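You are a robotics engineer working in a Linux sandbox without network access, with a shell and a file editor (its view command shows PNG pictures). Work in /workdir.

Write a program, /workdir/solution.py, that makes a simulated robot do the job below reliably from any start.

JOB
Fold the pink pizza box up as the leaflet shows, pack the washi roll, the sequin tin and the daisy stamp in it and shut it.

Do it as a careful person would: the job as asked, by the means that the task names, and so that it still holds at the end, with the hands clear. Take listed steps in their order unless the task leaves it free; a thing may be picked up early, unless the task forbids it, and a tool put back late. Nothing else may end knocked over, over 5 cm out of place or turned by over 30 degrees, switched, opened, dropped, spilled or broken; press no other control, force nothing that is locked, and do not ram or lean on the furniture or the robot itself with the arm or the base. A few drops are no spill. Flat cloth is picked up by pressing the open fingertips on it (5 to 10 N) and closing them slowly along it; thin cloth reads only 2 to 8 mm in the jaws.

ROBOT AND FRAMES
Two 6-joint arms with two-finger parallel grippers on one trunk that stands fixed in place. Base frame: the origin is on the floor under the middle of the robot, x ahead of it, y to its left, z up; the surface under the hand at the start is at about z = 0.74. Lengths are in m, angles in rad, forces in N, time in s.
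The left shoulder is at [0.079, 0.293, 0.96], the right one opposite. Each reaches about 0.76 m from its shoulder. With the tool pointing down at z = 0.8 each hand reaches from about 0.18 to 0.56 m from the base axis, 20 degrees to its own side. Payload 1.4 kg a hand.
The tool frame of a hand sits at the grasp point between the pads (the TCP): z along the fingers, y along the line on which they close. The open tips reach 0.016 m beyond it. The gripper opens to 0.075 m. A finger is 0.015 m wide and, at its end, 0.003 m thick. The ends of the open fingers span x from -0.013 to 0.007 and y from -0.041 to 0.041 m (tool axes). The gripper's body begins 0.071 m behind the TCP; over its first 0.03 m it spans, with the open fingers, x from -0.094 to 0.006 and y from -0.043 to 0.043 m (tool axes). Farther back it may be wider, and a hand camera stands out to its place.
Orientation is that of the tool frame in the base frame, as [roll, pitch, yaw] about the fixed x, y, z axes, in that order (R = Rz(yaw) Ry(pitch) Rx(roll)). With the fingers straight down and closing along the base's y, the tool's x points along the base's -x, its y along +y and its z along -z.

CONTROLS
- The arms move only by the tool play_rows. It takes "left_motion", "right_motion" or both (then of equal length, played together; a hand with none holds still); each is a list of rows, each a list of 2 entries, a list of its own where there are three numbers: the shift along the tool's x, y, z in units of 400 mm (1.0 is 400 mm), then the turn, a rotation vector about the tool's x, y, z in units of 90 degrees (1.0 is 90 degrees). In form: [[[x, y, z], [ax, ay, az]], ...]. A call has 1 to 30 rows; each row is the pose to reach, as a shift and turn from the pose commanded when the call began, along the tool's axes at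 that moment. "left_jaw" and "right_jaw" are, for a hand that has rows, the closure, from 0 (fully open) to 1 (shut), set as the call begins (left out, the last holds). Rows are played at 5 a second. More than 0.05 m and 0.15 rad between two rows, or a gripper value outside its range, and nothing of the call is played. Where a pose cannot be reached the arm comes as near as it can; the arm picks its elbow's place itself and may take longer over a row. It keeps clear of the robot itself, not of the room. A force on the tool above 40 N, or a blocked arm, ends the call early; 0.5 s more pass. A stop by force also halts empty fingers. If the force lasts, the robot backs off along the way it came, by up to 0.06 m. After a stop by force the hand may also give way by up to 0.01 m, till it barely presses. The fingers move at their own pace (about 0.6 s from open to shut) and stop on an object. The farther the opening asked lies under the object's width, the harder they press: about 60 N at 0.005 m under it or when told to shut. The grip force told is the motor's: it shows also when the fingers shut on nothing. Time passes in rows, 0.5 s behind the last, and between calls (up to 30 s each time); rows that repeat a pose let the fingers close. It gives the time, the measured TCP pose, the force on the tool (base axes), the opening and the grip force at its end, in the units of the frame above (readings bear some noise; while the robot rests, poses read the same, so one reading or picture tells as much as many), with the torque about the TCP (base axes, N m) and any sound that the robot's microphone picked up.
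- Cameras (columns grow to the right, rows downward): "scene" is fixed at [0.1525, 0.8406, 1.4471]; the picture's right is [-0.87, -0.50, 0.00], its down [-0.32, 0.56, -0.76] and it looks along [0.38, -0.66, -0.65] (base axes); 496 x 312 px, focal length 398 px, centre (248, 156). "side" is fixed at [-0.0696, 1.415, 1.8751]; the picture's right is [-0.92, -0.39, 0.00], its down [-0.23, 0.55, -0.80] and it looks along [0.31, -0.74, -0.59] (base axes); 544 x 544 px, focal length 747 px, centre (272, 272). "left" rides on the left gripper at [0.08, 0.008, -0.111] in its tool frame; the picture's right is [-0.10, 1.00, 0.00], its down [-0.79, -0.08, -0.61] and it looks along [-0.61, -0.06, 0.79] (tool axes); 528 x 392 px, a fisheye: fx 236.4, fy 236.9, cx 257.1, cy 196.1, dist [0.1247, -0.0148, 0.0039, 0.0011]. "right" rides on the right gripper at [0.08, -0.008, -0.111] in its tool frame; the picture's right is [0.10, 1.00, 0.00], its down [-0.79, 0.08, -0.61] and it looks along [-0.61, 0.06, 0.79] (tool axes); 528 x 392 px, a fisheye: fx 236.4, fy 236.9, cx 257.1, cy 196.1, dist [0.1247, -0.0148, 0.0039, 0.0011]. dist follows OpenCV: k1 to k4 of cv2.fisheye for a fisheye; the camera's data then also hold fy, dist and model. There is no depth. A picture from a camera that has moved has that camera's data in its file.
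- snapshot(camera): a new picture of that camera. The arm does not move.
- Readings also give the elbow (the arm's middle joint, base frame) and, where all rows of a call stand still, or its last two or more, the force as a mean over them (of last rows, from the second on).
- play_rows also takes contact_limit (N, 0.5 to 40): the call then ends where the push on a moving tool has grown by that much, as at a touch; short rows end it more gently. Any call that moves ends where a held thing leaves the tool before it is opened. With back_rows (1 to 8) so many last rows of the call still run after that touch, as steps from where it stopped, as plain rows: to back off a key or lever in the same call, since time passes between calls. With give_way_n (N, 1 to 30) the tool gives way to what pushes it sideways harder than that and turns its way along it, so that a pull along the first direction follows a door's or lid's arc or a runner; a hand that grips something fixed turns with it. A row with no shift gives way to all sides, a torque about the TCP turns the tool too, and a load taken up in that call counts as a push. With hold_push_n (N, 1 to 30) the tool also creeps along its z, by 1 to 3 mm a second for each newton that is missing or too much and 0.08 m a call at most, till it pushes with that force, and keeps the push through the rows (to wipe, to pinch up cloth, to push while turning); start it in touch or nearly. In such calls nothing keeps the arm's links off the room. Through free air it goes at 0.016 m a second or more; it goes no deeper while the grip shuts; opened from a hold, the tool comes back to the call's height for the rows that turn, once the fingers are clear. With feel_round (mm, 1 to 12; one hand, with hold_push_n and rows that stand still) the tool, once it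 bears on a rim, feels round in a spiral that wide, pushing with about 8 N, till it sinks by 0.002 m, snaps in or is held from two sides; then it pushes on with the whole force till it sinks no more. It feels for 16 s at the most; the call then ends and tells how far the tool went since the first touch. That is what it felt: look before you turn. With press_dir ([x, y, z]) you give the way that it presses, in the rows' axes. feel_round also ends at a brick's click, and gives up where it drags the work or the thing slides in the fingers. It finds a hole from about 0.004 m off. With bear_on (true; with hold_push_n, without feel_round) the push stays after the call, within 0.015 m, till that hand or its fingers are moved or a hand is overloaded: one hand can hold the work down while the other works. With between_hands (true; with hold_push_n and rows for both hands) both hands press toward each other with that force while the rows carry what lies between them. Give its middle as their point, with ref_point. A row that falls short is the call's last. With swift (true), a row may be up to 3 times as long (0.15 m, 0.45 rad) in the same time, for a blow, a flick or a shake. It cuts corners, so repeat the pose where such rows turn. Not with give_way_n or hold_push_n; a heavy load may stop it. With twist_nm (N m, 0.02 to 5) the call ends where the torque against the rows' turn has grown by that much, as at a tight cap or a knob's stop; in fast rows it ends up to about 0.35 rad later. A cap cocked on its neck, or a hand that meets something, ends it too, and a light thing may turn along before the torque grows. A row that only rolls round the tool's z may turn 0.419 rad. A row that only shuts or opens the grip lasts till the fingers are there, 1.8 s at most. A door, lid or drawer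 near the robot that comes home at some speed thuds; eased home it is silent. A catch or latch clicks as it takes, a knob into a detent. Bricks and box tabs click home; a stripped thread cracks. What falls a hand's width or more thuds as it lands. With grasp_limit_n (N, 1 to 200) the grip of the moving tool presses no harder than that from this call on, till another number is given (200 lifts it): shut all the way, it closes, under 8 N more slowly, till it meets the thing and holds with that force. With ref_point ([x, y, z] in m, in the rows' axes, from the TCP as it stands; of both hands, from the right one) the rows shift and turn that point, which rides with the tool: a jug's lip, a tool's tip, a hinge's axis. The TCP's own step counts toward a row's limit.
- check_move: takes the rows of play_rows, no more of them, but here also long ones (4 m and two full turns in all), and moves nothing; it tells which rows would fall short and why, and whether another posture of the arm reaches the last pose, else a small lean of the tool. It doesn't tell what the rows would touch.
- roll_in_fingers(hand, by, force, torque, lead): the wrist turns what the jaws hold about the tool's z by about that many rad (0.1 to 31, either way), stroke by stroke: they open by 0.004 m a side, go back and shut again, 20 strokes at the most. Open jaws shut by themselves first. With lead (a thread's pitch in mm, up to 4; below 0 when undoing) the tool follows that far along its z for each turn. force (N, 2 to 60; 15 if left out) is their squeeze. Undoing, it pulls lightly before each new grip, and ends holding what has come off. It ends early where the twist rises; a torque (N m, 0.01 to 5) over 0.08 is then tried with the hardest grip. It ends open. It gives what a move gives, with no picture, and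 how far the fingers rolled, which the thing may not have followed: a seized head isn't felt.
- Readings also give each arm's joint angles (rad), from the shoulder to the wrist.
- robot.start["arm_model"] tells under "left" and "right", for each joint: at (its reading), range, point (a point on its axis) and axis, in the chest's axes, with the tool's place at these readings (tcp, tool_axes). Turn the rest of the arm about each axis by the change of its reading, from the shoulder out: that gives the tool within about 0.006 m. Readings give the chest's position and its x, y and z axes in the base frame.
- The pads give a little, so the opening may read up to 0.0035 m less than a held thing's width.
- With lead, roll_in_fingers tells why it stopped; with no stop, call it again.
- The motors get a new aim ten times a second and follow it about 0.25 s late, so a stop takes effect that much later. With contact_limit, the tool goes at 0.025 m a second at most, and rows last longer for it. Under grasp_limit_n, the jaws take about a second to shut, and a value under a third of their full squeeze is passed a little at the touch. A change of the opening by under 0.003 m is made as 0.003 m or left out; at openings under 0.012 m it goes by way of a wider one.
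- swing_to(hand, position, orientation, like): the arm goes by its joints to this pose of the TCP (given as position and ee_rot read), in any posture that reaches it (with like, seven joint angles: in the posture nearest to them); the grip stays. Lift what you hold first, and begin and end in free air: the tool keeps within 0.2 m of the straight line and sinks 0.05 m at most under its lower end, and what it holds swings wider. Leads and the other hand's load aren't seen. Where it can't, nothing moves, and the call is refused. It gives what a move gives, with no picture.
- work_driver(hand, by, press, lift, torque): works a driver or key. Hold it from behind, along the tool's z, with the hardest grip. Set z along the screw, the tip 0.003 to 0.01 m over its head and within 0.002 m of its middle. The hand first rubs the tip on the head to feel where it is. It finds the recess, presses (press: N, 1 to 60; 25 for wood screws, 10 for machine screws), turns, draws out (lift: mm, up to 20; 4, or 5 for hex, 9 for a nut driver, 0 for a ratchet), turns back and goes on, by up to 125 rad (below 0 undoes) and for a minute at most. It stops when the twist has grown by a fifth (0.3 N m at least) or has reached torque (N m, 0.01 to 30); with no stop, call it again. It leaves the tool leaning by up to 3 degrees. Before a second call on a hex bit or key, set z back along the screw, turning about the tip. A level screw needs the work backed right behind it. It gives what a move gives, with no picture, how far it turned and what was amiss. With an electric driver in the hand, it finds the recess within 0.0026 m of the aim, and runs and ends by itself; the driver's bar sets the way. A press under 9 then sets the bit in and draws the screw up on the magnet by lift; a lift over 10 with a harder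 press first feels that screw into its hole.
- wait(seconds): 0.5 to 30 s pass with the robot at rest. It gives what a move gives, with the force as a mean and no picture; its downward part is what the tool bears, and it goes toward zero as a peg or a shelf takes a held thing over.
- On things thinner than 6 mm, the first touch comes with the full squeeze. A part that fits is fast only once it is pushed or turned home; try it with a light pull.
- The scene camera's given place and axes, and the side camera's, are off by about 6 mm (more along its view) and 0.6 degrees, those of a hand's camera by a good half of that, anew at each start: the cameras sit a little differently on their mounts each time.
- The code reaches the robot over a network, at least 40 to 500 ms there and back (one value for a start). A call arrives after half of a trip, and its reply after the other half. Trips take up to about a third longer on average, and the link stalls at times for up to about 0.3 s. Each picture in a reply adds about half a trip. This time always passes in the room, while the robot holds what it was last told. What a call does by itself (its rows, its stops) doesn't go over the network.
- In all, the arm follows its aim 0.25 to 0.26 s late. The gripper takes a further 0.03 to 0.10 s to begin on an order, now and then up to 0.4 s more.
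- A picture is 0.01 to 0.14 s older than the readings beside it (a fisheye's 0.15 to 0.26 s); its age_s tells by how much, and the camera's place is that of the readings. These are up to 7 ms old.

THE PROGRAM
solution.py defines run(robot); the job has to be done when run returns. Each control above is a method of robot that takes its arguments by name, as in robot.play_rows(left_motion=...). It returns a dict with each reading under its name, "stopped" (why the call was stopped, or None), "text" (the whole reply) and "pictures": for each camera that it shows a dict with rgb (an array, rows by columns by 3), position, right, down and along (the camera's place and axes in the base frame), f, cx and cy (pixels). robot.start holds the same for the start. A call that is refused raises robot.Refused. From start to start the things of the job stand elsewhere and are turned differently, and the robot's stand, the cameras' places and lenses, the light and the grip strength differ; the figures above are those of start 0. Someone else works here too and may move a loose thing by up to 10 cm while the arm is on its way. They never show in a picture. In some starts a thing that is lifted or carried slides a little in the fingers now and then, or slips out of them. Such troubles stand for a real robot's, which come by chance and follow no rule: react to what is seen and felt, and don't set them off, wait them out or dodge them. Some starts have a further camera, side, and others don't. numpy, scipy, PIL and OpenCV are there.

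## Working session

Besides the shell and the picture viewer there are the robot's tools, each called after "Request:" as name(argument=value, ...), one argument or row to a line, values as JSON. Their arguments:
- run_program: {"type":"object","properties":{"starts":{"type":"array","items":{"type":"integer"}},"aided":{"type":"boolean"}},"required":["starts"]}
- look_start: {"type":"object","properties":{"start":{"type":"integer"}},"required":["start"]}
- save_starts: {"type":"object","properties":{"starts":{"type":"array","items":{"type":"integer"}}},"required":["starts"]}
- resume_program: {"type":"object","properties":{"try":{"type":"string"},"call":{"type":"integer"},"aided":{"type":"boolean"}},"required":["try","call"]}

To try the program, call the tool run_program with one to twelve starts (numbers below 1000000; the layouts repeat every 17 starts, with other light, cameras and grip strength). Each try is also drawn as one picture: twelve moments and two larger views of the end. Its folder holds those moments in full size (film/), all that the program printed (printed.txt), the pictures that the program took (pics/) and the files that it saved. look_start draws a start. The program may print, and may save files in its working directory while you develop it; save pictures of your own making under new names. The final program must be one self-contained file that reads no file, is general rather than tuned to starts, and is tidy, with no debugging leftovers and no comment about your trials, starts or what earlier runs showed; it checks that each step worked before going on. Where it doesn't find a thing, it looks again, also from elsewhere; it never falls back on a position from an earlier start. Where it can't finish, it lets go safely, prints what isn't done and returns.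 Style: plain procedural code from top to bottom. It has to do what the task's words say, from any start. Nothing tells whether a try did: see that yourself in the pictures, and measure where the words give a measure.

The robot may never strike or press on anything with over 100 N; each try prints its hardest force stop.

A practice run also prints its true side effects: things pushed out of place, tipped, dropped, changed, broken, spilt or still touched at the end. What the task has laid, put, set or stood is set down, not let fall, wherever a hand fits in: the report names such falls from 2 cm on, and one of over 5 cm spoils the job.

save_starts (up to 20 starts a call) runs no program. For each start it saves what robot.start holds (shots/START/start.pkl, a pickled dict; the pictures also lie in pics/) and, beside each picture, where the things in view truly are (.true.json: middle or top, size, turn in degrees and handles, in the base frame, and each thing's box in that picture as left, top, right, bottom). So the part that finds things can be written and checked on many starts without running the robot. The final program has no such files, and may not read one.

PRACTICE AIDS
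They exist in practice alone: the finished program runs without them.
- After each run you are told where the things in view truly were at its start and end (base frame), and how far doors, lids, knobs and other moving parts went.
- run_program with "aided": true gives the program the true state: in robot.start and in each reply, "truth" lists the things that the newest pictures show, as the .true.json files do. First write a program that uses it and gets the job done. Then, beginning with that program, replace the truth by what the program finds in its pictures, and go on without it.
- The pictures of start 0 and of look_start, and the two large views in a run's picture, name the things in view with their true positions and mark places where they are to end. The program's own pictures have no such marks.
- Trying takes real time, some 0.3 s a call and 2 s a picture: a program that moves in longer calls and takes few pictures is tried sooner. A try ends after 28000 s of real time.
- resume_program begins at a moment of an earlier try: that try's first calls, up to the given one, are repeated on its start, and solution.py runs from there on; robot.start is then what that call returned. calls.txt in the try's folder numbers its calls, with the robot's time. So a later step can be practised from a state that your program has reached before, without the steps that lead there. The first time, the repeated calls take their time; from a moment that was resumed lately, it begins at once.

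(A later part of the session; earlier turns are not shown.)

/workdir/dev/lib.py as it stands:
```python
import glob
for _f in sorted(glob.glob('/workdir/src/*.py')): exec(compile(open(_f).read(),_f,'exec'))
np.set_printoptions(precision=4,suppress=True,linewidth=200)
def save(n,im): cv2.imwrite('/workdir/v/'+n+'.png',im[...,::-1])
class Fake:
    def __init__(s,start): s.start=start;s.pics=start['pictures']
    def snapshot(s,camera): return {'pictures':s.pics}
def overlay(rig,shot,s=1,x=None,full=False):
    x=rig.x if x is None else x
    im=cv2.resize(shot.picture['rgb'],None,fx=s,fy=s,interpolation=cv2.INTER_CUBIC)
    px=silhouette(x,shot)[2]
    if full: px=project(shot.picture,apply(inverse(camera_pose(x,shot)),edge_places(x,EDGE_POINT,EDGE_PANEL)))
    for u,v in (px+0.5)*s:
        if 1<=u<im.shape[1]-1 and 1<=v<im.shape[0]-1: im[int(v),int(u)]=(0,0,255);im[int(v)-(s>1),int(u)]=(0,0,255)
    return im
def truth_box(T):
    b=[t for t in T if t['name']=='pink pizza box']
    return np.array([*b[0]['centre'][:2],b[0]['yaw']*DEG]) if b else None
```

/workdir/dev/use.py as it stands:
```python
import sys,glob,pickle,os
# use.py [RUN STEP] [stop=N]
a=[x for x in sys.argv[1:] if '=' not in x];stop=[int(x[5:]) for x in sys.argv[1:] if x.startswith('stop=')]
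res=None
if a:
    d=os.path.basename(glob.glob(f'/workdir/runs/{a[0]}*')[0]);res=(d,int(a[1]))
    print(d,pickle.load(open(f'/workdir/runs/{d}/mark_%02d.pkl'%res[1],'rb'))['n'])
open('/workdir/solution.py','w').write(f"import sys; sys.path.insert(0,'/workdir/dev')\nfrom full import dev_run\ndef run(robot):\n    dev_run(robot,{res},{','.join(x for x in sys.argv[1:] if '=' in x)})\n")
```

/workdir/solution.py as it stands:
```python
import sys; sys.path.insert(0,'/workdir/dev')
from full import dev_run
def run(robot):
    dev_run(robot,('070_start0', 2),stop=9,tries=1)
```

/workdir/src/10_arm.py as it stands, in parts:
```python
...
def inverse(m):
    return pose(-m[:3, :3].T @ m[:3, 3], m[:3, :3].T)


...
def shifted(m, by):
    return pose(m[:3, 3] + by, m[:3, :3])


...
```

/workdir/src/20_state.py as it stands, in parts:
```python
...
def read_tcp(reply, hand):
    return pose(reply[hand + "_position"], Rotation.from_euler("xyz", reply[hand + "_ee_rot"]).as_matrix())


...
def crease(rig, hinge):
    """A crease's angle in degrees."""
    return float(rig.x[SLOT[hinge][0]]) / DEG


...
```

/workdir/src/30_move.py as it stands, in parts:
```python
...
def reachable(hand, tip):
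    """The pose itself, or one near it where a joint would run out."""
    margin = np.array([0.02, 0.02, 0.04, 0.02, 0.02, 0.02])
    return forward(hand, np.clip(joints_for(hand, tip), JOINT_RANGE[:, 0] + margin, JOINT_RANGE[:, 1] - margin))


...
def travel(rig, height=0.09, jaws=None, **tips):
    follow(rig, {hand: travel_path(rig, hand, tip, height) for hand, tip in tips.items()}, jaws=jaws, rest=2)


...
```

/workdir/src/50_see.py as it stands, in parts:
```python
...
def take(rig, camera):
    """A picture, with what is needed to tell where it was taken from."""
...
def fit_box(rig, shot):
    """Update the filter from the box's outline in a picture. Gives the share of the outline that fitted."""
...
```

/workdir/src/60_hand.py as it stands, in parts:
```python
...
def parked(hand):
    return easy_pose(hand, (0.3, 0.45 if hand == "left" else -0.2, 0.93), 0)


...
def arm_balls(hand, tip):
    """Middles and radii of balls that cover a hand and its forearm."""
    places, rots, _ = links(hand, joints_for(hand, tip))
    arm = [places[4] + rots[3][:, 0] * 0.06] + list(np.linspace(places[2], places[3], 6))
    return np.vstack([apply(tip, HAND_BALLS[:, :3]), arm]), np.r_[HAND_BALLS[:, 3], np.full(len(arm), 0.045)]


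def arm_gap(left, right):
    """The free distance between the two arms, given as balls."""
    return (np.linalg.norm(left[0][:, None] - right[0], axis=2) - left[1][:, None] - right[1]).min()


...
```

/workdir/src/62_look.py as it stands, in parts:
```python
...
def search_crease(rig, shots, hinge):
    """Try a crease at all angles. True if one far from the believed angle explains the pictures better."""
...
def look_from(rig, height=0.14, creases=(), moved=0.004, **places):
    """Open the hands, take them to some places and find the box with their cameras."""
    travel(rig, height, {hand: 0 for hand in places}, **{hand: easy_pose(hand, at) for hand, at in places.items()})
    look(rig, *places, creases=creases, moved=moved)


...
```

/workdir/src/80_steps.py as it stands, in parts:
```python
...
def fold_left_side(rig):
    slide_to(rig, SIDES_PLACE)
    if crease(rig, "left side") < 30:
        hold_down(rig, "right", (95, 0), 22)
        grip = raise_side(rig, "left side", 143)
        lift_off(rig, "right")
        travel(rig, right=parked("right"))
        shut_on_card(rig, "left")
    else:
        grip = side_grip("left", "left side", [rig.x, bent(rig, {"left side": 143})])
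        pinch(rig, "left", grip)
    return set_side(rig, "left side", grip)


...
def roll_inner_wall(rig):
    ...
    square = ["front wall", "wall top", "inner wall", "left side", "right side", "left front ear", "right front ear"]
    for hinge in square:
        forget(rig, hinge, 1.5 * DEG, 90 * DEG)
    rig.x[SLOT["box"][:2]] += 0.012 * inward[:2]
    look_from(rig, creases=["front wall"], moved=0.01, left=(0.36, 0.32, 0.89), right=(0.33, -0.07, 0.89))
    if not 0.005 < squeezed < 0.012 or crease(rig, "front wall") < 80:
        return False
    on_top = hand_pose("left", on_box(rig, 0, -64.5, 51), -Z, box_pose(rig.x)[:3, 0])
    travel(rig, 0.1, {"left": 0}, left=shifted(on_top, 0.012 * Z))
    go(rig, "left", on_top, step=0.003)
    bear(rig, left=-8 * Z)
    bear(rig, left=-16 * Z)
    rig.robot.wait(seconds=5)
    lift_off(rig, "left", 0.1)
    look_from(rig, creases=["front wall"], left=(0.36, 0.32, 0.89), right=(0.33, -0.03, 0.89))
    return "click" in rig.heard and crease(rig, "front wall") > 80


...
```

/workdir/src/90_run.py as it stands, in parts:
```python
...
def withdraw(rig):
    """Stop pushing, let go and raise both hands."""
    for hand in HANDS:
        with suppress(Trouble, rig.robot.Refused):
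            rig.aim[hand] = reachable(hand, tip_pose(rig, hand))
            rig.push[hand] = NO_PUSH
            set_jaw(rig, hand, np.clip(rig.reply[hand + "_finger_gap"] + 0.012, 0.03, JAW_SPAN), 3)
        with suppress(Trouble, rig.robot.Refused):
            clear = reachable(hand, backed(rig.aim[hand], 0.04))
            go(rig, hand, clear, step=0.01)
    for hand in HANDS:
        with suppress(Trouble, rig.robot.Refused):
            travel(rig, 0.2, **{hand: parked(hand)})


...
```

```bash
cd /workdir && cat runs/073_start0/trace.txt | cut -c1-260; python3 dev/tr.py 073 270 292 fw,top,in | cut -c1-200; cat dev/tr.py
```

```text
[129 320s] #3 fold the right side up: Ls=84 Rs=83 Lfe=-1 Rfe=-1 Lbe=-1 Rbe=-1 box 344,219,-89 est-0-7-1
[158 399s] #4 fold the left front ear in: Ls=85 Rs=83 Lfe=87 Rfe=-1 Lbe=-1 Rbe=-1 box 410,377,-153 est+2-5-0
[176 453s] #5 fold the right front ear in: Ls=85 Rs=85 Lfe=87 Rfe=87 Rbe=-1 box 410,378,-153 est+2-5-0
[206 537s] #6 fold the left back ear in: Ls=85 Rs=84 Lfe=87 Rfe=87 Lbe=87 box 366,331,-10 est+1-5-0
[224 591s] #7 fold the right back ear in: Ls=85 Rs=85 Lfe=87 Rfe=87 Lbe=87 Rbe=83 box 362,334,-8 est+2-6-0
[243 648s] #8 fold the front wall up: Ls=85 Rs=85 Lfe=87 Rfe=88 Lbe=87 Rbe=83 fw=48 box 362,334,-8 est+1-6-0
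   [272] ['heard: click, click']
   [280] ['left hand out of reach, approached as far as the arm can: row 17 (row 17: the arm would meet the other arm; short by 0.004 m and 0.035 rad)']
Tried to roll the inner wall over, but a move ended early: left hand out of reach, approached as far as the arm can.
   [281] ['left hand out of reach, approached as far as the arm can: row 1 (row 1: the arm would meet the other arm; short by 0.012 m and 0.035 rad)']
   [282] ['left hand out of reach, approached as far as the arm can: row 1 (row 1: the arm would meet the other arm; short by 0.015 m and 0.017 rad)']
   [284] ['right hand out of reach, approached as far as the arm can: row 1 (row 1: the arm would meet the other arm; short by 0.008 m and 0.0 rad)']
   [285] ['left hand out of reach, approached as far as the arm can: row 1 (row 1: the arm would meet the other arm; short by 0.019 m and 0.017 rad)']
   [286] ['right hand out of reach, approached as far as the arm can: row 1 (row 1: the arm would meet the other arm; short by 0.019 m and 0.017 rad)']
[286 749s] #9 roll the inner wall over: Ls=89 Rs=89 Lfe=90 Rfe=90 Lbe=87 Rbe=83 fw=90 top=79 in=100 box 338,194,3 est+1-4-1
   [287] ['left hand out of reach, approached as far as the arm can: row 1 (row 1: the arm would meet the other arm; short by 0.011 m and 0.035 rad)']
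   [288] ['left hand out of reach, approached as far as the arm can: row 1 (row 1: the arm would meet the other arm; short by 0.012 m and 0.017 rad)']
   [289] ['right hand out of reach, approached as far as the arm can: row 1 (row 1: the arm would meet the other arm; short by 0.011 m and 0.035 rad)']
   [290] ['right hand out of reach, approached as far as the arm can: row 1 (row 1: the arm would meet the other arm; short by 0.009 m and 0.017 rad)']
   [291] ['left hand out of reach, approached as far as the arm can: row 1 (row 1: the arm would meet the other arm; short by 0.015 m and 0.017 rad)']
   [292] ['right hand out of reach, approached as far as the arm can: row 2 (row 2: the arm would meet the other arm; short by 0.014 m and 0.0 rad)']
[270 721s] 157:set_jaw gap9.0 fw=90 top=74 in=106 box 339,196,3 tilt 1 est-1-20-0 |r at -2,-54,27.4 err -1.6,1.9,-0.6 F [ 0 -2  1]
[271 723s] 160:bear gap9.0 fw=90 top=75 in=105 box 338,194,3 est-0-18-0 |r at -2,-54,24.3 err -2.0,1.5,-3.7 F [-1 -1 13]
[272 724s] 160:bear gap9.0 fw=90 top=80 in=101 box 338,194,3 est-0-18-0 |r at -2,-54,24.0 err -2.2,1.3,-4.0 F [-1 -2 17]
[273 726s] 161:bear gap9.0 fw=90 top=80 in=101 box 338,194,3 est-0-18-0 |r at -2,-56,21.9 err -2.0,-0.4,-6.1 F [-1 -2  1]
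[274 728s] 162:set_jaw fw=90 top=79 in=100 box 338,194,3 est-0-18-0 |r at -2,-56,21.9 err -2.1,-0.3,-6.1 F [0 0 0]
[275 730s] 163:lift_off>bear fw=90 top=79 in=100 box 338,194,3 est-0-18-0 |r at -2,-56,21.9 err -2.1,-0.3,-6.1 F [0 0 1]
[276 732s] 163:lift_off>go fw=90 top=79 in=100 box 338,194,3 est-0-18-0 |r at -2,-55,98.1 err -2.5,0.4,-1.9 F [-1 -1 -3]
[277 735s] 168:look_from>travel top=79 box 338,194,3 est-1-6-0 |l at 26,131,147.4 err -3.3,0.0,-2.6 F [-4 -1 -1] |r at -21,-258,149.7 err -1.2,-0.6,-0.3 F [4 5 0]
[278 0s] 168:look_from>look left top=79 box 338,194,3 est-1-6-0
[279 0s] 168:look_from>look right top=79 box 338,194,3 est-1-6-0
[280 743s] 172:travel fw=90 top=79 in=100 box 338,194,3 est+1-4-1 |l at 0,-64,99.3 err 0.4,0.7,36.3 F [-3  2  0]
[281 744s] 28:set_jaw fw=90 top=79 in=100 box 338,194,3 est+1-4-1 |l at 1,-64,99.3 err 0.8,-0.5,-0.0 F [-2  2  0]
[282 745s] 31:go fw=90 top=79 in=100 box 338,194,3 est+1-4-1 |l at 1,-66,98.8 err -0.7,-1.7,-40.5 F [-2  3 -2]
[283 746s] 28:set_jaw fw=90 top=79 in=100 box 338,194,3 est+1-4-1 |r at -23,-263,148.4 err -1.2,-0.6,-1.0 F [4 3 0]
[284 747s] 31:go fw=90 top=79 in=100 box 338,194,3 est+1-4-1 |r at -23,-263,150.1 err 2.4,2.3,-38.9 F [ 0  2 -2]
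[285 748s] 34:travel fw=90 top=79 in=100 box 338,194,3 est+1-4-1 |l at 2,-69,102.9 err 29.6,-330.8,-87.1 F [-1  1 -1]
[286 749s] 34:travel fw=90 top=79 in=100 box 338,194,3 est+1-4-1 |r at -25,-263,157.5 err 30.2,124.8,-32.5 F [ 0  0 -2]
[287 750s] 28:set_jaw fw=90 top=79 in=100 box 338,194,3 est+1-4-1 |l at 2,-70,103.1 err 0.1,-0.0,0.1 F [-1  1 -1]
[288 751s] 31:go fw=90 top=79 in=100 box 338,194,3 est+1-4-1 |l at 3,-70,106.5 err 0.9,-1.2,-36.6 F [ 0  0 -2]
[289 752s] 28:set_jaw fw=90 top=79 in=100 box 338,194,3 est+1-4-1 |r at -25,-264,158.0 err 0.1,-0.1,0.1 F [ 0  1 -2]
[290 753s] 31:go fw=90 top=79 in=100 box 338,194,3 est+1-4-1 |r at -23,-263,168.7 err 5.8,4.6,-29.0 F [ 0  1 -1]
[291 754s] 34:travel fw=90 top=79 in=100 box 338,194,3 est+1-4-1 |l at 4,-70,120.9 err 31.8,-331.7,-69.1 F [ 0  0 -2]
[292 755s] 34:travel fw=90 top=79 in=100 box 338,194,3 est+1-4-1 |r at -19,-264,198.9 err 35.8,124.0,8.9 F [-1  1 -4]
import sys,glob,pickle; sys.path.insert(0,'/workdir/dev')
from harness import *
# tr.py RUN first last [keys] : per-call trace
d=glob.glob(f'/workdir/runs/{sys.argv[1]}*')[0]
L=pickle.load(open(d+'/log.pkl','rb'));a,b=int(sys.argv[2]),int(sys.argv[3]);keys=sys.argv[4].split(',') if len(sys.argv)>4 else None
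truth=[];last=None
for e in L:
    r=e['r'];truth=r.get('truth',truth)
    if 'left_position' in r: last=r
    if not a<=e['n']<=b: continue
    rig=SimpleNamespace(**e['rig']);rig.reply=last or rig.reply
    rig.robot=SimpleNamespace(truth=truth,n=e['n'],t=r.get('time',0))
    st=[s for s in e['stack'] if s[0] not in('do_step','<lambda>','play','follow','<listcomp>')]
    tag=f"{st[0][1]}:"+'>'.join(s[0] for s in st[1:3])+(' '+e['kw']['camera'] if e['name']=='snapshot' else '')
    hands=[h for h in HANDS if h+'_motion' in e['kw']]
    for h in hands:
        if rig.reply[h+'_gripper_force']>5 and rig.reply[h+'_finger_gap']>0.0005: tag+=' gap%.1f'%(rig.reply[h+'_finger_gap']*1e3)
    if r.get('stopped'): tag+=' STOP '+r['stopped'][:60]
    if 'refused' in e: tag+=' REFUSED '+e['refused'][:200]
    tell(rig,tag,hands,keys)
```

```bash
cd /workdir && cat > /tmp/a.py <<'E'
import sys;sys.path.insert(0,'/workdir/dev')
from harness import *
import pickle,glob
for d in sorted(glob.glob('/workdir/runs/07*')):
  try: L=pickle.load(open(d+'/log.pkl','rb'))
  except: continue
  out=[]
  for e in L:
    r=e['r']
    if 'left_position' not in r: continue
    t={h:read_tcp(r,h)@inverse(TIP_TO_TCP) for h in HANDS}
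    g=arm_gap(arm_balls('left',t['left']),arm_balls('right',t['right']))
    hit=any('other arm' in str(v) for k,v in r.items() if 'reach' in k)
    if g<0.045 or hit: out.append(f"{e['n']}:{e['stack'][1][0] if e['stack'][1][0]!='<lambda>' else e['stack'][2][0]}:{g*1e3:.0f}{'!' if hit else ''}")
  print(d[-11:],' '.join(out))
E
python3 /tmp/a.py; cat dev/harness.py
```

```text
/070_start0 26:fold_left_side:30 27:fold_left_side:30 28:fold_left_side:30 37:fold_left_side:39 38:fold_left_side:38 39:fold_left_side:39 109:fold_right_side:39 110:fold_right_side:25 111:fold_right_side:4 112:fold_right_side:2 113:fold_right_side:2 114:fold_right_side:35 115:fold_right_side:35 116:fold_right_side:26 117:fold_right_side:26 118:fold_right_side:29 139:fold_right_side:32 140:fold_right_side:7 141:fold_right_side:-12 142:fold_right_side:-14 143:fold_right_side:-14 144:fold_right_side:27 145:fold_right_side:27 146:fold_right_side:24 147:fold_right_side:25 148:fold_right_side:29 221:fold_ear:33 222:fold_ear:28 223:fold_ear:27 240:fold_ear:39 241:fold_ear:39 260:raise_front_wall:39 261:raise_front_wall:14 262:raise_front_wall:14 290:roll_inner_wall:31 291:roll_inner_wall:24 292:roll_inner_wall:12 293:roll_inner_wall:12 294:roll_inner_wall:11 295:roll_inner_wall:10 296:roll_inner_wall:11 297:roll_inner_wall:8 298:roll_inner_wall:8 299:roll_inner_wall:6 300:roll_inner_wall:6 301:roll_inner_wall:5 302:roll_inner_wall:3 303:roll_inner_wall:3 304:roll_inner_wall:3 305:roll_inner_wall:3 306:roll_inner_wall:4 307:roll_inner_wall:4 308:roll_inner_wall:19 332:roll_inner_wall:41 333:roll_inner_wall:32 334:roll_inner_wall:19 335:roll_inner_wall:20 336:roll_inner_wall:11 337:roll_inner_wall:10 338:roll_inner_wall:10 339:roll_inner_wall:5 340:roll_inner_wall:5 341:roll_inner_wall:4 342:roll_inner_wall:4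 343:roll_inner_wall:4 344:roll_inner_wall:3 345:roll_inner_wall:3 346:roll_inner_wall:3 347:roll_inner_wall:3 348:roll_inner_wall:4 349:roll_inner_wall:3 350:roll_inner_wall:19 363:roll_inner_wall:43 364:roll_inner_wall:32 365:withdraw:30 366:withdraw:43 367:withdraw:42 368:withdraw:16 383:roll_inner_wall:41 384:roll_inner_wall:30 385:roll_inner_wall:13 386:roll_inner_wall:12 387:roll_inner_wall:12 388:roll_inner_wall:12 389:roll_inner_wall:12 390:roll_inner_wall:5 391:roll_inner_wall:5 392:roll_inner_wall:5 393:roll_inner_wall:5 394:roll_inner_wall:5 395:roll_inner_wall:4 396:roll_inner_wall:4 397:roll_inner_wall:5 398:roll_inner_wall:4 399:roll_inner_wall:5 400:roll_inner_wall:5 401:roll_inner_wall:19
/070_start2 51:fold_left_side:34 52:fold_left_side:34 53:fold_left_side:34 54:fold_left_side:33 73:fold_left_side:32 74:fold_left_side:32 75:fold_left_side:32 76:fold_left_side:29 81:fold_left_side:41 82:fold_left_side:43 83:fold_left_side:42 142:fold_right_side:38 143:fold_right_side:6 144:fold_right_side:-2 145:fold_right_side:-4 146:fold_right_side:-5 147:fold_right_side:30 148:fold_right_side:30 149:fold_right_side:26 150:fold_right_side:26 151:fold_right_side:28 170:fold_right_side:18 171:fold_right_side:1 172:fold_right_side:-3 173:fold_right_side:-6 174:fold_right_side:-7 175:fold_right_side:28 176:fold_right_side:28 177:fold_right_side:26 178:fold_right_side:26 179:fold_right_side:28 198:fold_right_side:21 199:fold_right_side:-6 200:fold_right_side:-21 201:fold_right_side:-25 202:fold_right_side:-25 203:fold_right_side:30 204:fold_right_side:30 205:fold_right_side:27 206:fold_right_side:26 207:fold_right_side:29 282:fold_ear:33 283:fold_ear:24 284:fold_ear:25 301:fold_ear:37 302:fold_ear:37 321:raise_front_wall:39 322:raise_front_wall:13 323:raise_front_wall:13 351:roll_inner_wall:38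 352:roll_inner_wall:30 353:roll_inner_wall:20 354:roll_inner_wall:21 355:roll_inner_wall:9 356:roll_inner_wall:9 357:roll_inner_wall:9 358:roll_inner_wall:7 359:roll_inner_wall:7 360:roll_inner_wall:3 361:roll_inner_wall:3 362:roll_inner_wall:3 363:roll_inner_wall:4 364:roll_inner_wall:2 365:roll_inner_wall:3 366:roll_inner_wall:3 367:roll_inner_wall:3 368:roll_inner_wall:3 369:roll_inner_wall:24 384:raise_back_wall:38 385:raise_back_wall:37
/071_start2 476:shut_lid:43 477:shut_lid:37
/072_start0 290:roll_inner_wall:32 291:roll_inner_wall:25 292:roll_inner_wall:12 293:roll_inner_wall:12 294:roll_inner_wall:12 295:roll_inner_wall:11 296:roll_inner_wall:11 297:roll_inner_wall:7 298:roll_inner_wall:9 299:roll_inner_wall:9 300:roll_inner_wall:8 301:roll_inner_wall:12 302:roll_inner_wall:12 303:roll_inner_wall:13 304:roll_inner_wall:3 305:withdraw:2 306:withdraw:28 307:withdraw:29 308:withdraw:10 309:set_jaw:10 310:go:11 311:set_jaw:6 312:go:-3!
/073_start0 195:fold_ear:33 196:fold_ear:26 197:fold_ear:26 214:fold_ear:38 215:fold_ear:38 234:raise_front_wall:38 235:raise_front_wall:12 236:raise_front_wall:12 264:roll_inner_wall:32 265:roll_inner_wall:24 266:roll_inner_wall:12 267:roll_inner_wall:12 268:roll_inner_wall:12 269:roll_inner_wall:12 270:roll_inner_wall:11 271:roll_inner_wall:6 272:roll_inner_wall:6 273:roll_inner_wall:8 274:roll_inner_wall:8 275:roll_inner_wall:7 276:roll_inner_wall:17 280:roll_inner_wall:-13! 281:withdraw:-13! 282:withdraw:-14! 283:withdraw:-12 284:withdraw:-13! 285:withdraw:-11! 286:withdraw:-13! 287:set_jaw:-13! 288:go:-11! 289:set_jaw:-10! 290:go:-17! 291:travel:-9! 292:travel:-18!
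import sys,pickle,time,os,traceback
import lib
from lib import *
SHORT={'left side':'Ls','right side':'Rs','left front ear':'Lfe','right front ear':'Rfe','left back ear':'Lbe','right back ear':'Rbe','front wall':'fw','wall top':'top','inner wall':'in','back wall':'bw','lid':'lid','left lid wing':'Lw','right lid wing':'Rw','lid flap':'flap'}
class Spy:
    def __init__(s,robot): s.r=robot;s.start=robot.start;s.Refused=robot.Refused;s.n=0;s.log=[];s.truth=robot.start.get('truth',[]);s.rig=None;s.t=robot.start['time']
    def __getattr__(s,name):
        def f(**kw):
            s.n+=1
            r=getattr(s.r,name)(**kw)
            if 'truth' in r: s.truth=r['truth']
            s.t=r.get('time',s.t)
            odd=[k+': '+str(r[k])[:150] for k in r if not k.startswith(('left_','right_','chest','left joints','right joints')) and k not in ('time','text','pictures','truth','taken') and r[k] is not None]
            if odd: print('   [%d]'%s.n,odd)
            s.log.append(dict(n=s.n,name=name,kw=kw,r={k:v for k,v in r.items() if k!='text'},rig=pack(s.rig) if s.rig else None))
            return r
        return f
def pack(rig):
    import copy
    return {k:copy.deepcopy(v) for k,v in vars(rig).items() if k!='robot'}
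def angles(rig):
    return {SHORT[t['name'][15:]]:t['now'] for t in rig.robot.truth if 'now' in t}
def tell(rig,tag='',hands=(),keys=None):
    a=angles(rig);b=[t for t in rig.robot.truth if t['name']=='pink pizza box']
    s=f"[{rig.robot.n} {rig.robot.t:.0f}s] {tag} "+' '.join(f'{k}={a[k]:.0f}' for k in SHORT.values() if k in a and (abs(a[k])>0.9 if keys is None else k in keys))
    if b: s+=f" box {b[0]['centre'][0]*1e3:.0f},{b[0]['centre'][1]*1e3:.0f},{b[0]['yaw']:.0f}"+(f" tilt {b[0]['tilt']}" if b[0]['tilt'] else '')
    B=inverse(box_pose(rig.x))
    if b:
        e=rig.x[SLOT['box']]-truth_box(rig.robot.truth);s+=f" est{e[0]*1e3:+.0f}{e[1]*1e3:+.0f}{((e[2]/DEG+180)%360-180):+.0f}"
    for h in hands:
        p=(B@tip_pose(rig,h))[:3,3]*1e3;e=p-(B@rig.aim[h])[:3,3]*1e3
        s+=f" |{h[0]} at {p[0]:.0f},{p[1]:.0f},{p[2]:.1f} err {e[0]:.1f},{e[1]:.1f},{e[2]:.1f} F {np.round(B[:3,:3]@rig.reply[h+'_wrist_force']).astype(int)}"
    print(s)
def mark(rig,name):
    d=pack(rig);d['n']=rig.robot.n
    pickle.dump(d,open(f'mark_{name}.pkl','wb'));print(f'MARK {name} call {rig.robot.n}')
def begin(robot,resume=None):
    spy=Spy(robot)
    if resume:
        d=pickle.load(open('/workdir/runs/%s/mark_%s.pkl'%resume,'rb'));spy.n=d.pop('n')
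        rig=SimpleNamespace(robot=spy,**d)
        if not hasattr(rig,'push'): rig.push={'left':np.zeros(3),'right':-Z*8}
        k=ENDS[-1]-len(rig.x);rig.x=np.pad(rig.x,(0,k));rig.cov=np.pad(rig.cov,(0,k))
        if 'left_position' in robot.start: rig.reply=robot.start
    else: rig=new_rig(spy)
    spy.rig=rig
    return rig
def finish(rig): pickle.dump(rig.robot.log,open('log.pkl','wb'))
def tz(rig,name):
    t=[t for t in rig.robot.truth if t['name']=='pink pizza box '+name]
    return round((t[0]['centre'][2]-TABLE)*1e3) if t else None
```

```bash
cd /workdir && python3 - <<'E'
p='src/80_steps.py';s=open(p).read()
s=s.replace('''    travel(rig, 0.1, {"left": 0}, left=shifted(on_top, 0.012 * Z))
''','''    travel(rig, right=parked("right"))
    travel(rig, 0.1, {"left": 0}, left=shifted(on_top, 0.012 * Z))
''')
s=s.replace('''    look_from(rig, creases=["front wall"], left=(0.36, 0.32, 0.89), right=(0.33, -0.03, 0.89))
    return "click"''','''    look_from(rig, creases=["front wall"], left=(0.36, 0.32, 0.89), right=(0.33, -0.07, 0.89))
    return "click"''')
open(p,'w').write(s)
p='src/90_run.py';s=open(p).read()
s=s.replace('''    for hand in HANDS:
        with suppress(Trouble, rig.robot.Refused):
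            travel(rig, 0.2, **{hand: parked(hand)})
''','''    for hand, side in HANDS.items():
        with suppress(Trouble, rig.robot.Refused):
            go(rig, hand, reachable(hand, shifted(rig.aim[hand], (0, side * 0.03, 0.03))), step=0.05)
        with suppress(Trouble, rig.robot.Refused):
            travel(rig, 0.2, **{hand: parked(hand)})
''')
open(p,'w').write(s)
E
python3 dev/use.py 073_start0 8 tries=1
```

```text
073_start0 243
```

Request:
resume_program(
  try="073_start0",
  call=243,
  aided=true,
)

```text
start 0: the program ran to its end; ended at 850 s after 82 calls; force stops 0; side effects: none; picture: runs/074_start0/film.png
truly, at the start (base frame, m): pink pizza box middle [0.422, 0.224, 0.741], turned -38.0 degrees; washi roll middle [0.449, -0.203, 0.752], turned 47.0 degrees; pink pizza box inside top [0.423, 0.225, 0.743], turned -38.0 degrees; sequin tin middle [0.412, -0.137, 0.752], turned 59.0 degrees; daisy stamp middle [0.346, -0.103, 0.753], turned 39.0 degrees; pink pizza box front wall middle [0.364, 0.151, 0.741], turned to -0.0 degrees (shut 90.0, open 0.0); pink pizza box wall top middle [0.347, 0.129, 0.741], turned to -0.0 degrees (shut 90.0, open 0.0); pink pizza box inner wall middle [0.331, 0.108, 0.741], turned to 0.0 degrees (shut 90.0, open 0.0); pink pizza box left front ear middle [0.284, 0.211, 0.741], turned to -0.0 degrees (shut 90.0, open 0.0); pink pizza box left side middle [0.343, 0.286, 0.741], turned to -0.0 degrees (shut 90.0, open 0.0); pink pizza box right front ear middle [0.442, 0.087, 0.741], turned to -0.0 degrees (shut 90.0, open 0.0); pink pizza box right side middle [0.501, 0.162, 0.741], turned to -0.0 degrees (shut 90.0, open 0.0); goods tray middle [0.404, -0.146, 0.746], turned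 47.0 degrees; pink pizza box back wall middle [0.479, 0.298, 0.741], turned to -0.0 degrees (shut 90.0, open 0.0); pink pizza box left back ear middle [0.4, 0.359, 0.741], turned to 0.0 degrees (shut 90.0, open 0.0); pink pizza box right back ear middle [0.558, 0.235, 0.741], turned to 0.0 degrees (shut 90.0, open 0.0)
truly, at the end (base frame, m): pink pizza box middle [0.462, 0.181, 0.741], turned 32.0 degrees; washi roll middle [0.449, -0.203, 0.752], turned 47.0 degrees; pink pizza box inside top [0.462, 0.183, 0.743], turned 32.0 degrees; sequin tin middle [0.412, -0.137, 0.752], turned 59.0 degrees; daisy stamp middle [0.346, -0.103, 0.753], turned 39.0 degrees; pink pizza box lid flap middle [0.353, 0.357, 0.88], turned to 1.4 degrees (shut 90.0, open 0.0); pink pizza box lid middle [0.383, 0.308, 0.82], turned to 3.5 degrees (shut 90.0, open 0.0); pink pizza box right lid wing middle [0.459, 0.357, 0.822], turned to 0.6 degrees (shut 90.0, open 0.0); pink pizza box left lid wing middle [0.306, 0.262, 0.822], turned to 0.5 degrees (shut 90.0, open 0.0); goods tray middle [0.404, -0.146, 0.746], turned 47.0 degrees; pink pizza box back wall middle [0.416, 0.255, 0.758], turned to 42.2 degrees (shut 90.0, open 0.0); pink pizza box right back ear middle [0.469, 0.265, 0.766], turned to 85.5 degrees (shut 90.0, open 0.0); pink pizza box left back ear middle [0.385, 0.212, 0.766], turned to 88.0 degrees (shut 90.0, open 0.0); pink pizza box right side middle [0.528, 0.222, 0.766], turned to 89.2 degrees (shut 90.0, open 0.0); pink pizza box left side middle [0.397, 0.141, 0.766], turned to 89.2 degrees (shut 90.0, open 0.0); pink pizza box wall top middle [0.497, 0.125, 0.79], turned to 88.8 degrees (shut 90.0, open 0.0)
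truly, parts that move: pink pizza box front wall turns from 90 (shut) to 0 (open) degrees: -0 at the start, -0.1 to 91.1 on the way, 89.4 at the end; pink pizza box wall top turns from 90 (shut) to 0 (open) degrees: -0 at the start, -0.3 to 97.8 on the way, 88.8 at the end; pink pizza box inner wall turns from 90 (shut) to 0 (open) degrees: 0 at the start, 0 to 109 on the way, 90.3 at the end; pink pizza box left front ear turns from 90 (shut) to 0 (open) degrees: -0 at the start, -1.1 to 147.2 on the way, 89.6 at the end; pink pizza box left side turns from 90 (shut) to 0 (open) degrees: -0 at the start, -0 to 90.3 on the way, 89.2 at the end; pink pizza box right front ear turns from 90 (shut) to 0 (open) degrees: -0 at the start, -12.2 to 148.3 on the way, 89.6 at the end; pink pizza box right side turns from 90 (shut) to 0 (open) degrees: -0 at the start, -0 to 142.1 on the way, 89.2 at the end; pink pizza box back wall turns from 90 (shut) to 0 (open) degrees: -0 at the start, -0.9 to 87.1 on the way, 42.2 at the end
FAILED fold the back wall up | retries: 1
```

```bash
cd /workdir && cat runs/074_start0/trace.txt | cut -c1-260; python3 dev/tr.py 074 279 325 fw,top,in,bw | cut -c1-170
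```

```text
   [272] ['heard: click, click']
[290 765s] #9 roll the inner wall over: Ls=89 Rs=89 Lbe=87 Rbe=83 top=90 box 337,193,3 est+1-5-0
Tried to fold the back wall up, but the box wasn't where it was looked for.
[317 837s] #10 fold the back wall up: Ls=89 Rs=89 Lbe=88 Rbe=86 top=89 bw=42 lid=4 flap=1 box 462,181,32 est-1-13-2
[279 0s] 168:look_from>look right top=80 bw=0 box 337,193,3 est+1-6-0
[280 740s] 172:travel top=80 bw=0 box 337,193,3 est+1-4-0 |r at -58,-388,192.0 err -2.4,-1.4,2.0 F [3 2 0]
[281 745s] 173:travel fw=90 top=80 in=99 bw=0 box 337,193,3 est+1-4-0 |l at -4,-65,59.4 err -4.1,-0.8,-3.6 F [2 0 2]
[282 747s] 174:go fw=90 top=80 in=99 bw=0 box 337,193,3 est+1-4-0 |l at -3,-66,54.5 err -3.2,-1.5,3.5 F [ 0 -1  6]
[283 749s] 175:bear fw=90 top=82 in=97 bw=0 box 337,193,3 est+1-4-0 |l at -3,-65,53.9 err -2.5,-0.8,2.9 F [ 0 -1 15]
[284 750s] 176:bear fw=90 top=90 in=90 bw=-0 box 337,193,3 est+1-4-0 |l at -2,-65,53.4 err -1.8,-0.5,2.4 F [-3  1 22]
[285 756s] 177: fw=90 top=90 in=89 bw=-0 box 337,193,3 est+1-4-0
[286 758s] 178:lift_off>bear fw=90 top=90 in=89 bw=0 box 337,193,3 est+1-4-0 |l at -3,-65,52.7 err -2.6,-0.0,1.7 F [-3 -1  8]
[287 760s] 178:lift_off>go fw=89 top=90 in=89 bw=0 box 337,193,3 est+1-4-0 |l at -3,-66,98.5 err -2.7,-1.6,-1.5 F [-1  0 -3]
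[288 765s] 179:look_from>travel top=90 bw=0 box 337,193,3 est+1-4-0 |l at 28,129,149.4 err -1.0,-1.3,-0.6 F [3 0 0] |r at -22,-257,147.8 err -2.6,0.7,-2.2 F [-4 -4 -1]
[289 0s] 179:look_from>look left top=90 bw=0 box 337,193,3 est+1-4-0
[290 0s] 179:look_from>look right top=90 bw=0 box 337,193,3 est+1-4-0
[291 772s] 191:hold_front>pinch fw=89 top=90 in=89 bw=0 box 337,193,3 est+1-5-0 |r at -22,-67,61.7 err -2.9,-0.7,-2.9 F [0 1 2]
[292 774s] 191:hold_front>pinch fw=89 top=90 in=89 bw=0 box 337,193,3 est+1-5-0 |r at -3,-68,28.1 err -2.6,-1.9,-1.1 F [-4 -5  1]
[293 776s] 191:hold_front>pinch gap8.6 fw=90 top=90 in=90 bw=-0 box 337,195,3 est+1-7-0 |r at -2,-68,27.9 err -2.0,-1.5,-1.3 F [-3 -7  1]
[294 780s] 192:bend gap8.6 fw=90 top=90 in=90 bw=-0 box 466,178,31 est-128+10-28 |r at 157,-84,27.2 err -0.2,-3.4,-2.1 F [-8 -6  1]
[295 782s] 193:look_from>travel fw=90 top=90 in=90 bw=-0 box 466,178,31 est-1-6+0 |l at -0,266,159.3 err -2.1,0.8,-0.7 F [ 4 -1  0]
[296 0s] 193:look_from>look left fw=90 top=90 in=90 bw=-0 box 466,178,32 est-1-6-1
[297 786s] 195:bend gap8.6 fw=90 top=90 in=90 bw=-1 box 466,178,31 tilt 5 est-1-6-0 |r at -2,-72,27.9 err -1.7,-3.0,-1.7 F [10  2  0]
[298 789s] 196:travel fw=90 top=90 in=91 box 466,178,31 tilt 6 est-1-6-0 |l at -6,284,24.3 err -6.1,-0.1,-3.8 F [ 0 -1  2]
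[299 791s] 197:go fw=90 top=90 in=91 box 466,178,31 tilt 6 est-1-6-0 |l at -4,252,26.1 err -3.7,0.3,-2.1 F [ 4  2 -3]
[300 793s] 198:bend gap8.6 fw=90 top=90 in=91 box 463,182,31 est+2-10-0 |r at -2,-65,27.5 err -1.8,1.4,-1.8 F [-9 -3  1]
[301 796s] 200:sweep fw=90 top=90 in=90 box 463,182,32 tilt 1 est+2-10-1 |l at -2,193,160.1 err -2.4,-1.6,0.0 F [ 0  0 -3]
[302 800s] 201:sweep fw=90 top=90 in=90 box 462,180,32 est+3-8-1 |l at -3,43,209.0 err -2.9,-1.0,-1.4 F [-4  3  0]
[303 806s] 202: fw=90 top=90 in=90 bw=87 box 463,180,32 est+2-8-1
[304 810s] 203:sweep fw=90 top=90 in=90 box 463,181,32 est+2-9-1 |l at -0,201,147.9 err -0.4,-0.6,-1.7 F [ 0 -1  0]
[305 811s] 204:go fw=90 top=90 in=90 box 463,181,32 est+2-9-1 |l at -0,220,172.2 err -0.1,1.2,-1.9 F [ 0  0 -3]
[306 814s] 205:look_from>travel fw=90 top=90 in=90 bw=42 box 463,181,32 est+2-9-1 |l at -47,246,220.0 err -1.9,0.1,-0.0 F [ 0  1 -2]
[307 0s] 205:look_from>look left fw=90 top=90 in=90 bw=42 box 463,181,32 est+2-9-1
[308 0s] 205:look_from>look scene fw=90 top=90 in=90 bw=42 box 463,181,32 est+2-9-1
[309 0s] 205:look_from>look side fw=90 top=90 in=90 bw=42 box 463,181,32 est+2-9-1
[310 822s] 28:set_jaw fw=90 top=90 in=90 bw=42 box 462,181,32 est-1-13-2 |l at -45,246,222.1 err 0.8,-0.4,2.1 F [ 2  0 -1]
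[311 824s] 31:go fw=90 top=90 in=90 bw=42 box 462,181,32 est-1-13-2 |l at -47,247,257.7 err -1.0,-0.2,-2.3 F [-3  1 -3]
[312 825s] 28:set_jaw fw=89 top=89 in=90 bw=42 box 462,181,32 est-1-13-2 |r at 4,-62,27.6 err -1.0,1.4,-0.0 F [-4  0  1]
[313 827s] 31:go fw=89 top=89 in=90 bw=42 box 462,181,32 est-1-13-2 |r at -17,-64,57.9 err -2.5,-0.3,-5.0 F [6 2 0]
[314 828s] 34:go fw=89 top=89 in=90 bw=42 box 462,181,32 est-1-13-2 |l at -10,270,286.5 err 0.4,0.8,-0.8 F [-3  0 -2]
[315 831s] 36:travel fw=89 top=89 in=90 bw=42 box 462,181,32 est-1-13-2 |l at -0,326,187.7 err -1.5,1.0,-2.3 F [ 0 -1  2]
[316 832s] 34:go fw=89 top=89 in=90 bw=42 box 462,181,32 est-1-13-2 |r at -25,-94,98.5 err 4.0,-4.5,5.6 F [8 1 1]
[317 837s] 36:travel top=89 bw=42 box 462,181,32 est-1-13-2 |r at -324,-239,186.4 err -0.4,-0.9,-3.6 F [2 1 1]
[318 839s] 28:set_jaw top=89 bw=42 box 462,181,32 est-1-13-2 |l at -0,327,185.5 err -0.1,0.7,-1.6 F [0 0 2]
[319 840s] 31:go top=89 bw=42 box 462,181,32 est-1-13-2 |l at -2,327,226.3 err -1.7,1.4,-0.8 F [-2 -1 -2]
[320 842s] 28:set_jaw top=89 bw=42 box 462,181,32 est-1-13-2 |r at -324,-240,184.9 err -0.2,-1.0,-1.2 F [1 0 2]
[321 844s] 31:go top=89 bw=42 box 462,181,32 est-1-13-2 |r at -326,-240,225.7 err -2.2,-0.7,-0.4 F [ 0  1 -2]
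[322 845s] 34:go top=89 bw=42 box 462,181,32 est-1-13-2 |l at 14,355,253.2 err -0.6,3.2,-3.9 F [-5 -1 -2]
[323 847s] 36:travel top=89 bw=42 box 462,181,32 est-1-13-2 |l at 1,325,189.1 err -0.6,0.4,-0.9 F [2 1 2]
[324 848s] 34:go top=89 bw=42 box 462,181,32 est-1-13-2 |r at -340,-264,258.9 err -1.6,1.4,2.9 F [-2  0 -3]
[325 850s] 36:travel top=89 bw=42 box 462,181,32 est-1-13-2 |r at -324,-236,188.1 err -0.1,2.2,-1.9 F [0 0 1]
```

```bash
cd /workdir && cat > dev/relook.py <<'E'
import sys,glob,pickle; sys.path.insert(0,'/workdir/dev')
from harness import *
import lib
# relook.py RUN n1,n2,.. [creases] : refit logged snapshots and draw them
d=glob.glob(f'/workdir/runs/{sys.argv[1]}*')[0]
L={e['n']:e for e in pickle.load(open(d+'/log.pkl','rb'))};ns=[int(a) for a in sys.argv[2].split(',')]
creases=sys.argv[3].split(',') if len(sys.argv)>3 else []
rig=SimpleNamespace(**L[ns[0]]['rig'])
class R:
    def snapshot(s,camera): return [L[n]['r'] for n in ns if L[n]['kw']['camera']==camera][0]
rig.robot=R()
shots=[take(rig,L[n]['kw']['camera']) for n in ns]
def st(): return ' '.join(f'{h[:7]}={crease(rig,h):.0f}' for h in HINGES)+' '+str(rig.x[SLOT['box']]*[1e3,1e3,1/DEG])
print('before',st())
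top=[overlay(rig,s) for s in shots]
for s in shots: print(s.camera,'share',fit_box(rig,s))
print(st())
for c in creases: print(c,search_crease(rig,shots,c),crease(rig,c))
if creases:
    for s in shots: print(s.camera,'share',fit_box(rig,s))
print('after',st())
bot=[overlay(rig,s) for s in shots]
H=max(i.shape[0] for i in top)
pad=lambda i:np.pad(i,((0,H-i.shape[0]),(0,0),(0,0)))
save('a',np.vstack([np.hstack([pad(i) for i in r]) for r in (top,bot)]))
E
python3 dev/relook.py 074 307,308,309 "back wall"
```

```text
before left si=90 right s=92 left fr=90 right f=90 left ba=87 right b=85 front w=89 wall to=90 inner w=90 back wa=45 lid=0 left wi=0 right w=-0 flap=-0 floor=0 [465.0575 172.3046  30.8269]
left share 0.48184818481848185
scene share 0.25139664804469275
side share 0.3713450292397661
left si=90 right s=92 left fr=90 right f=90 left ba=87 right b=85 front w=89 wall to=90 inner w=90 back wa=46 lid=0 left wi=0 right w=-0 flap=-0 floor=0 [459.7389 175.0519  31.6792]
back wall False 46.19447091917116
left share 0.47194719471947194
scene share 0.2300556586270872
side share 0.36151603498542273
after left si=90 right s=92 left fr=90 right f=90 left ba=87 right b=85 front w=89 wall to=90 inner w=90 back wa=46 lid=0 left wi=0 right w=-0 flap=-0 floor=0 [459.8082 174.9216  31.696 ]
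```

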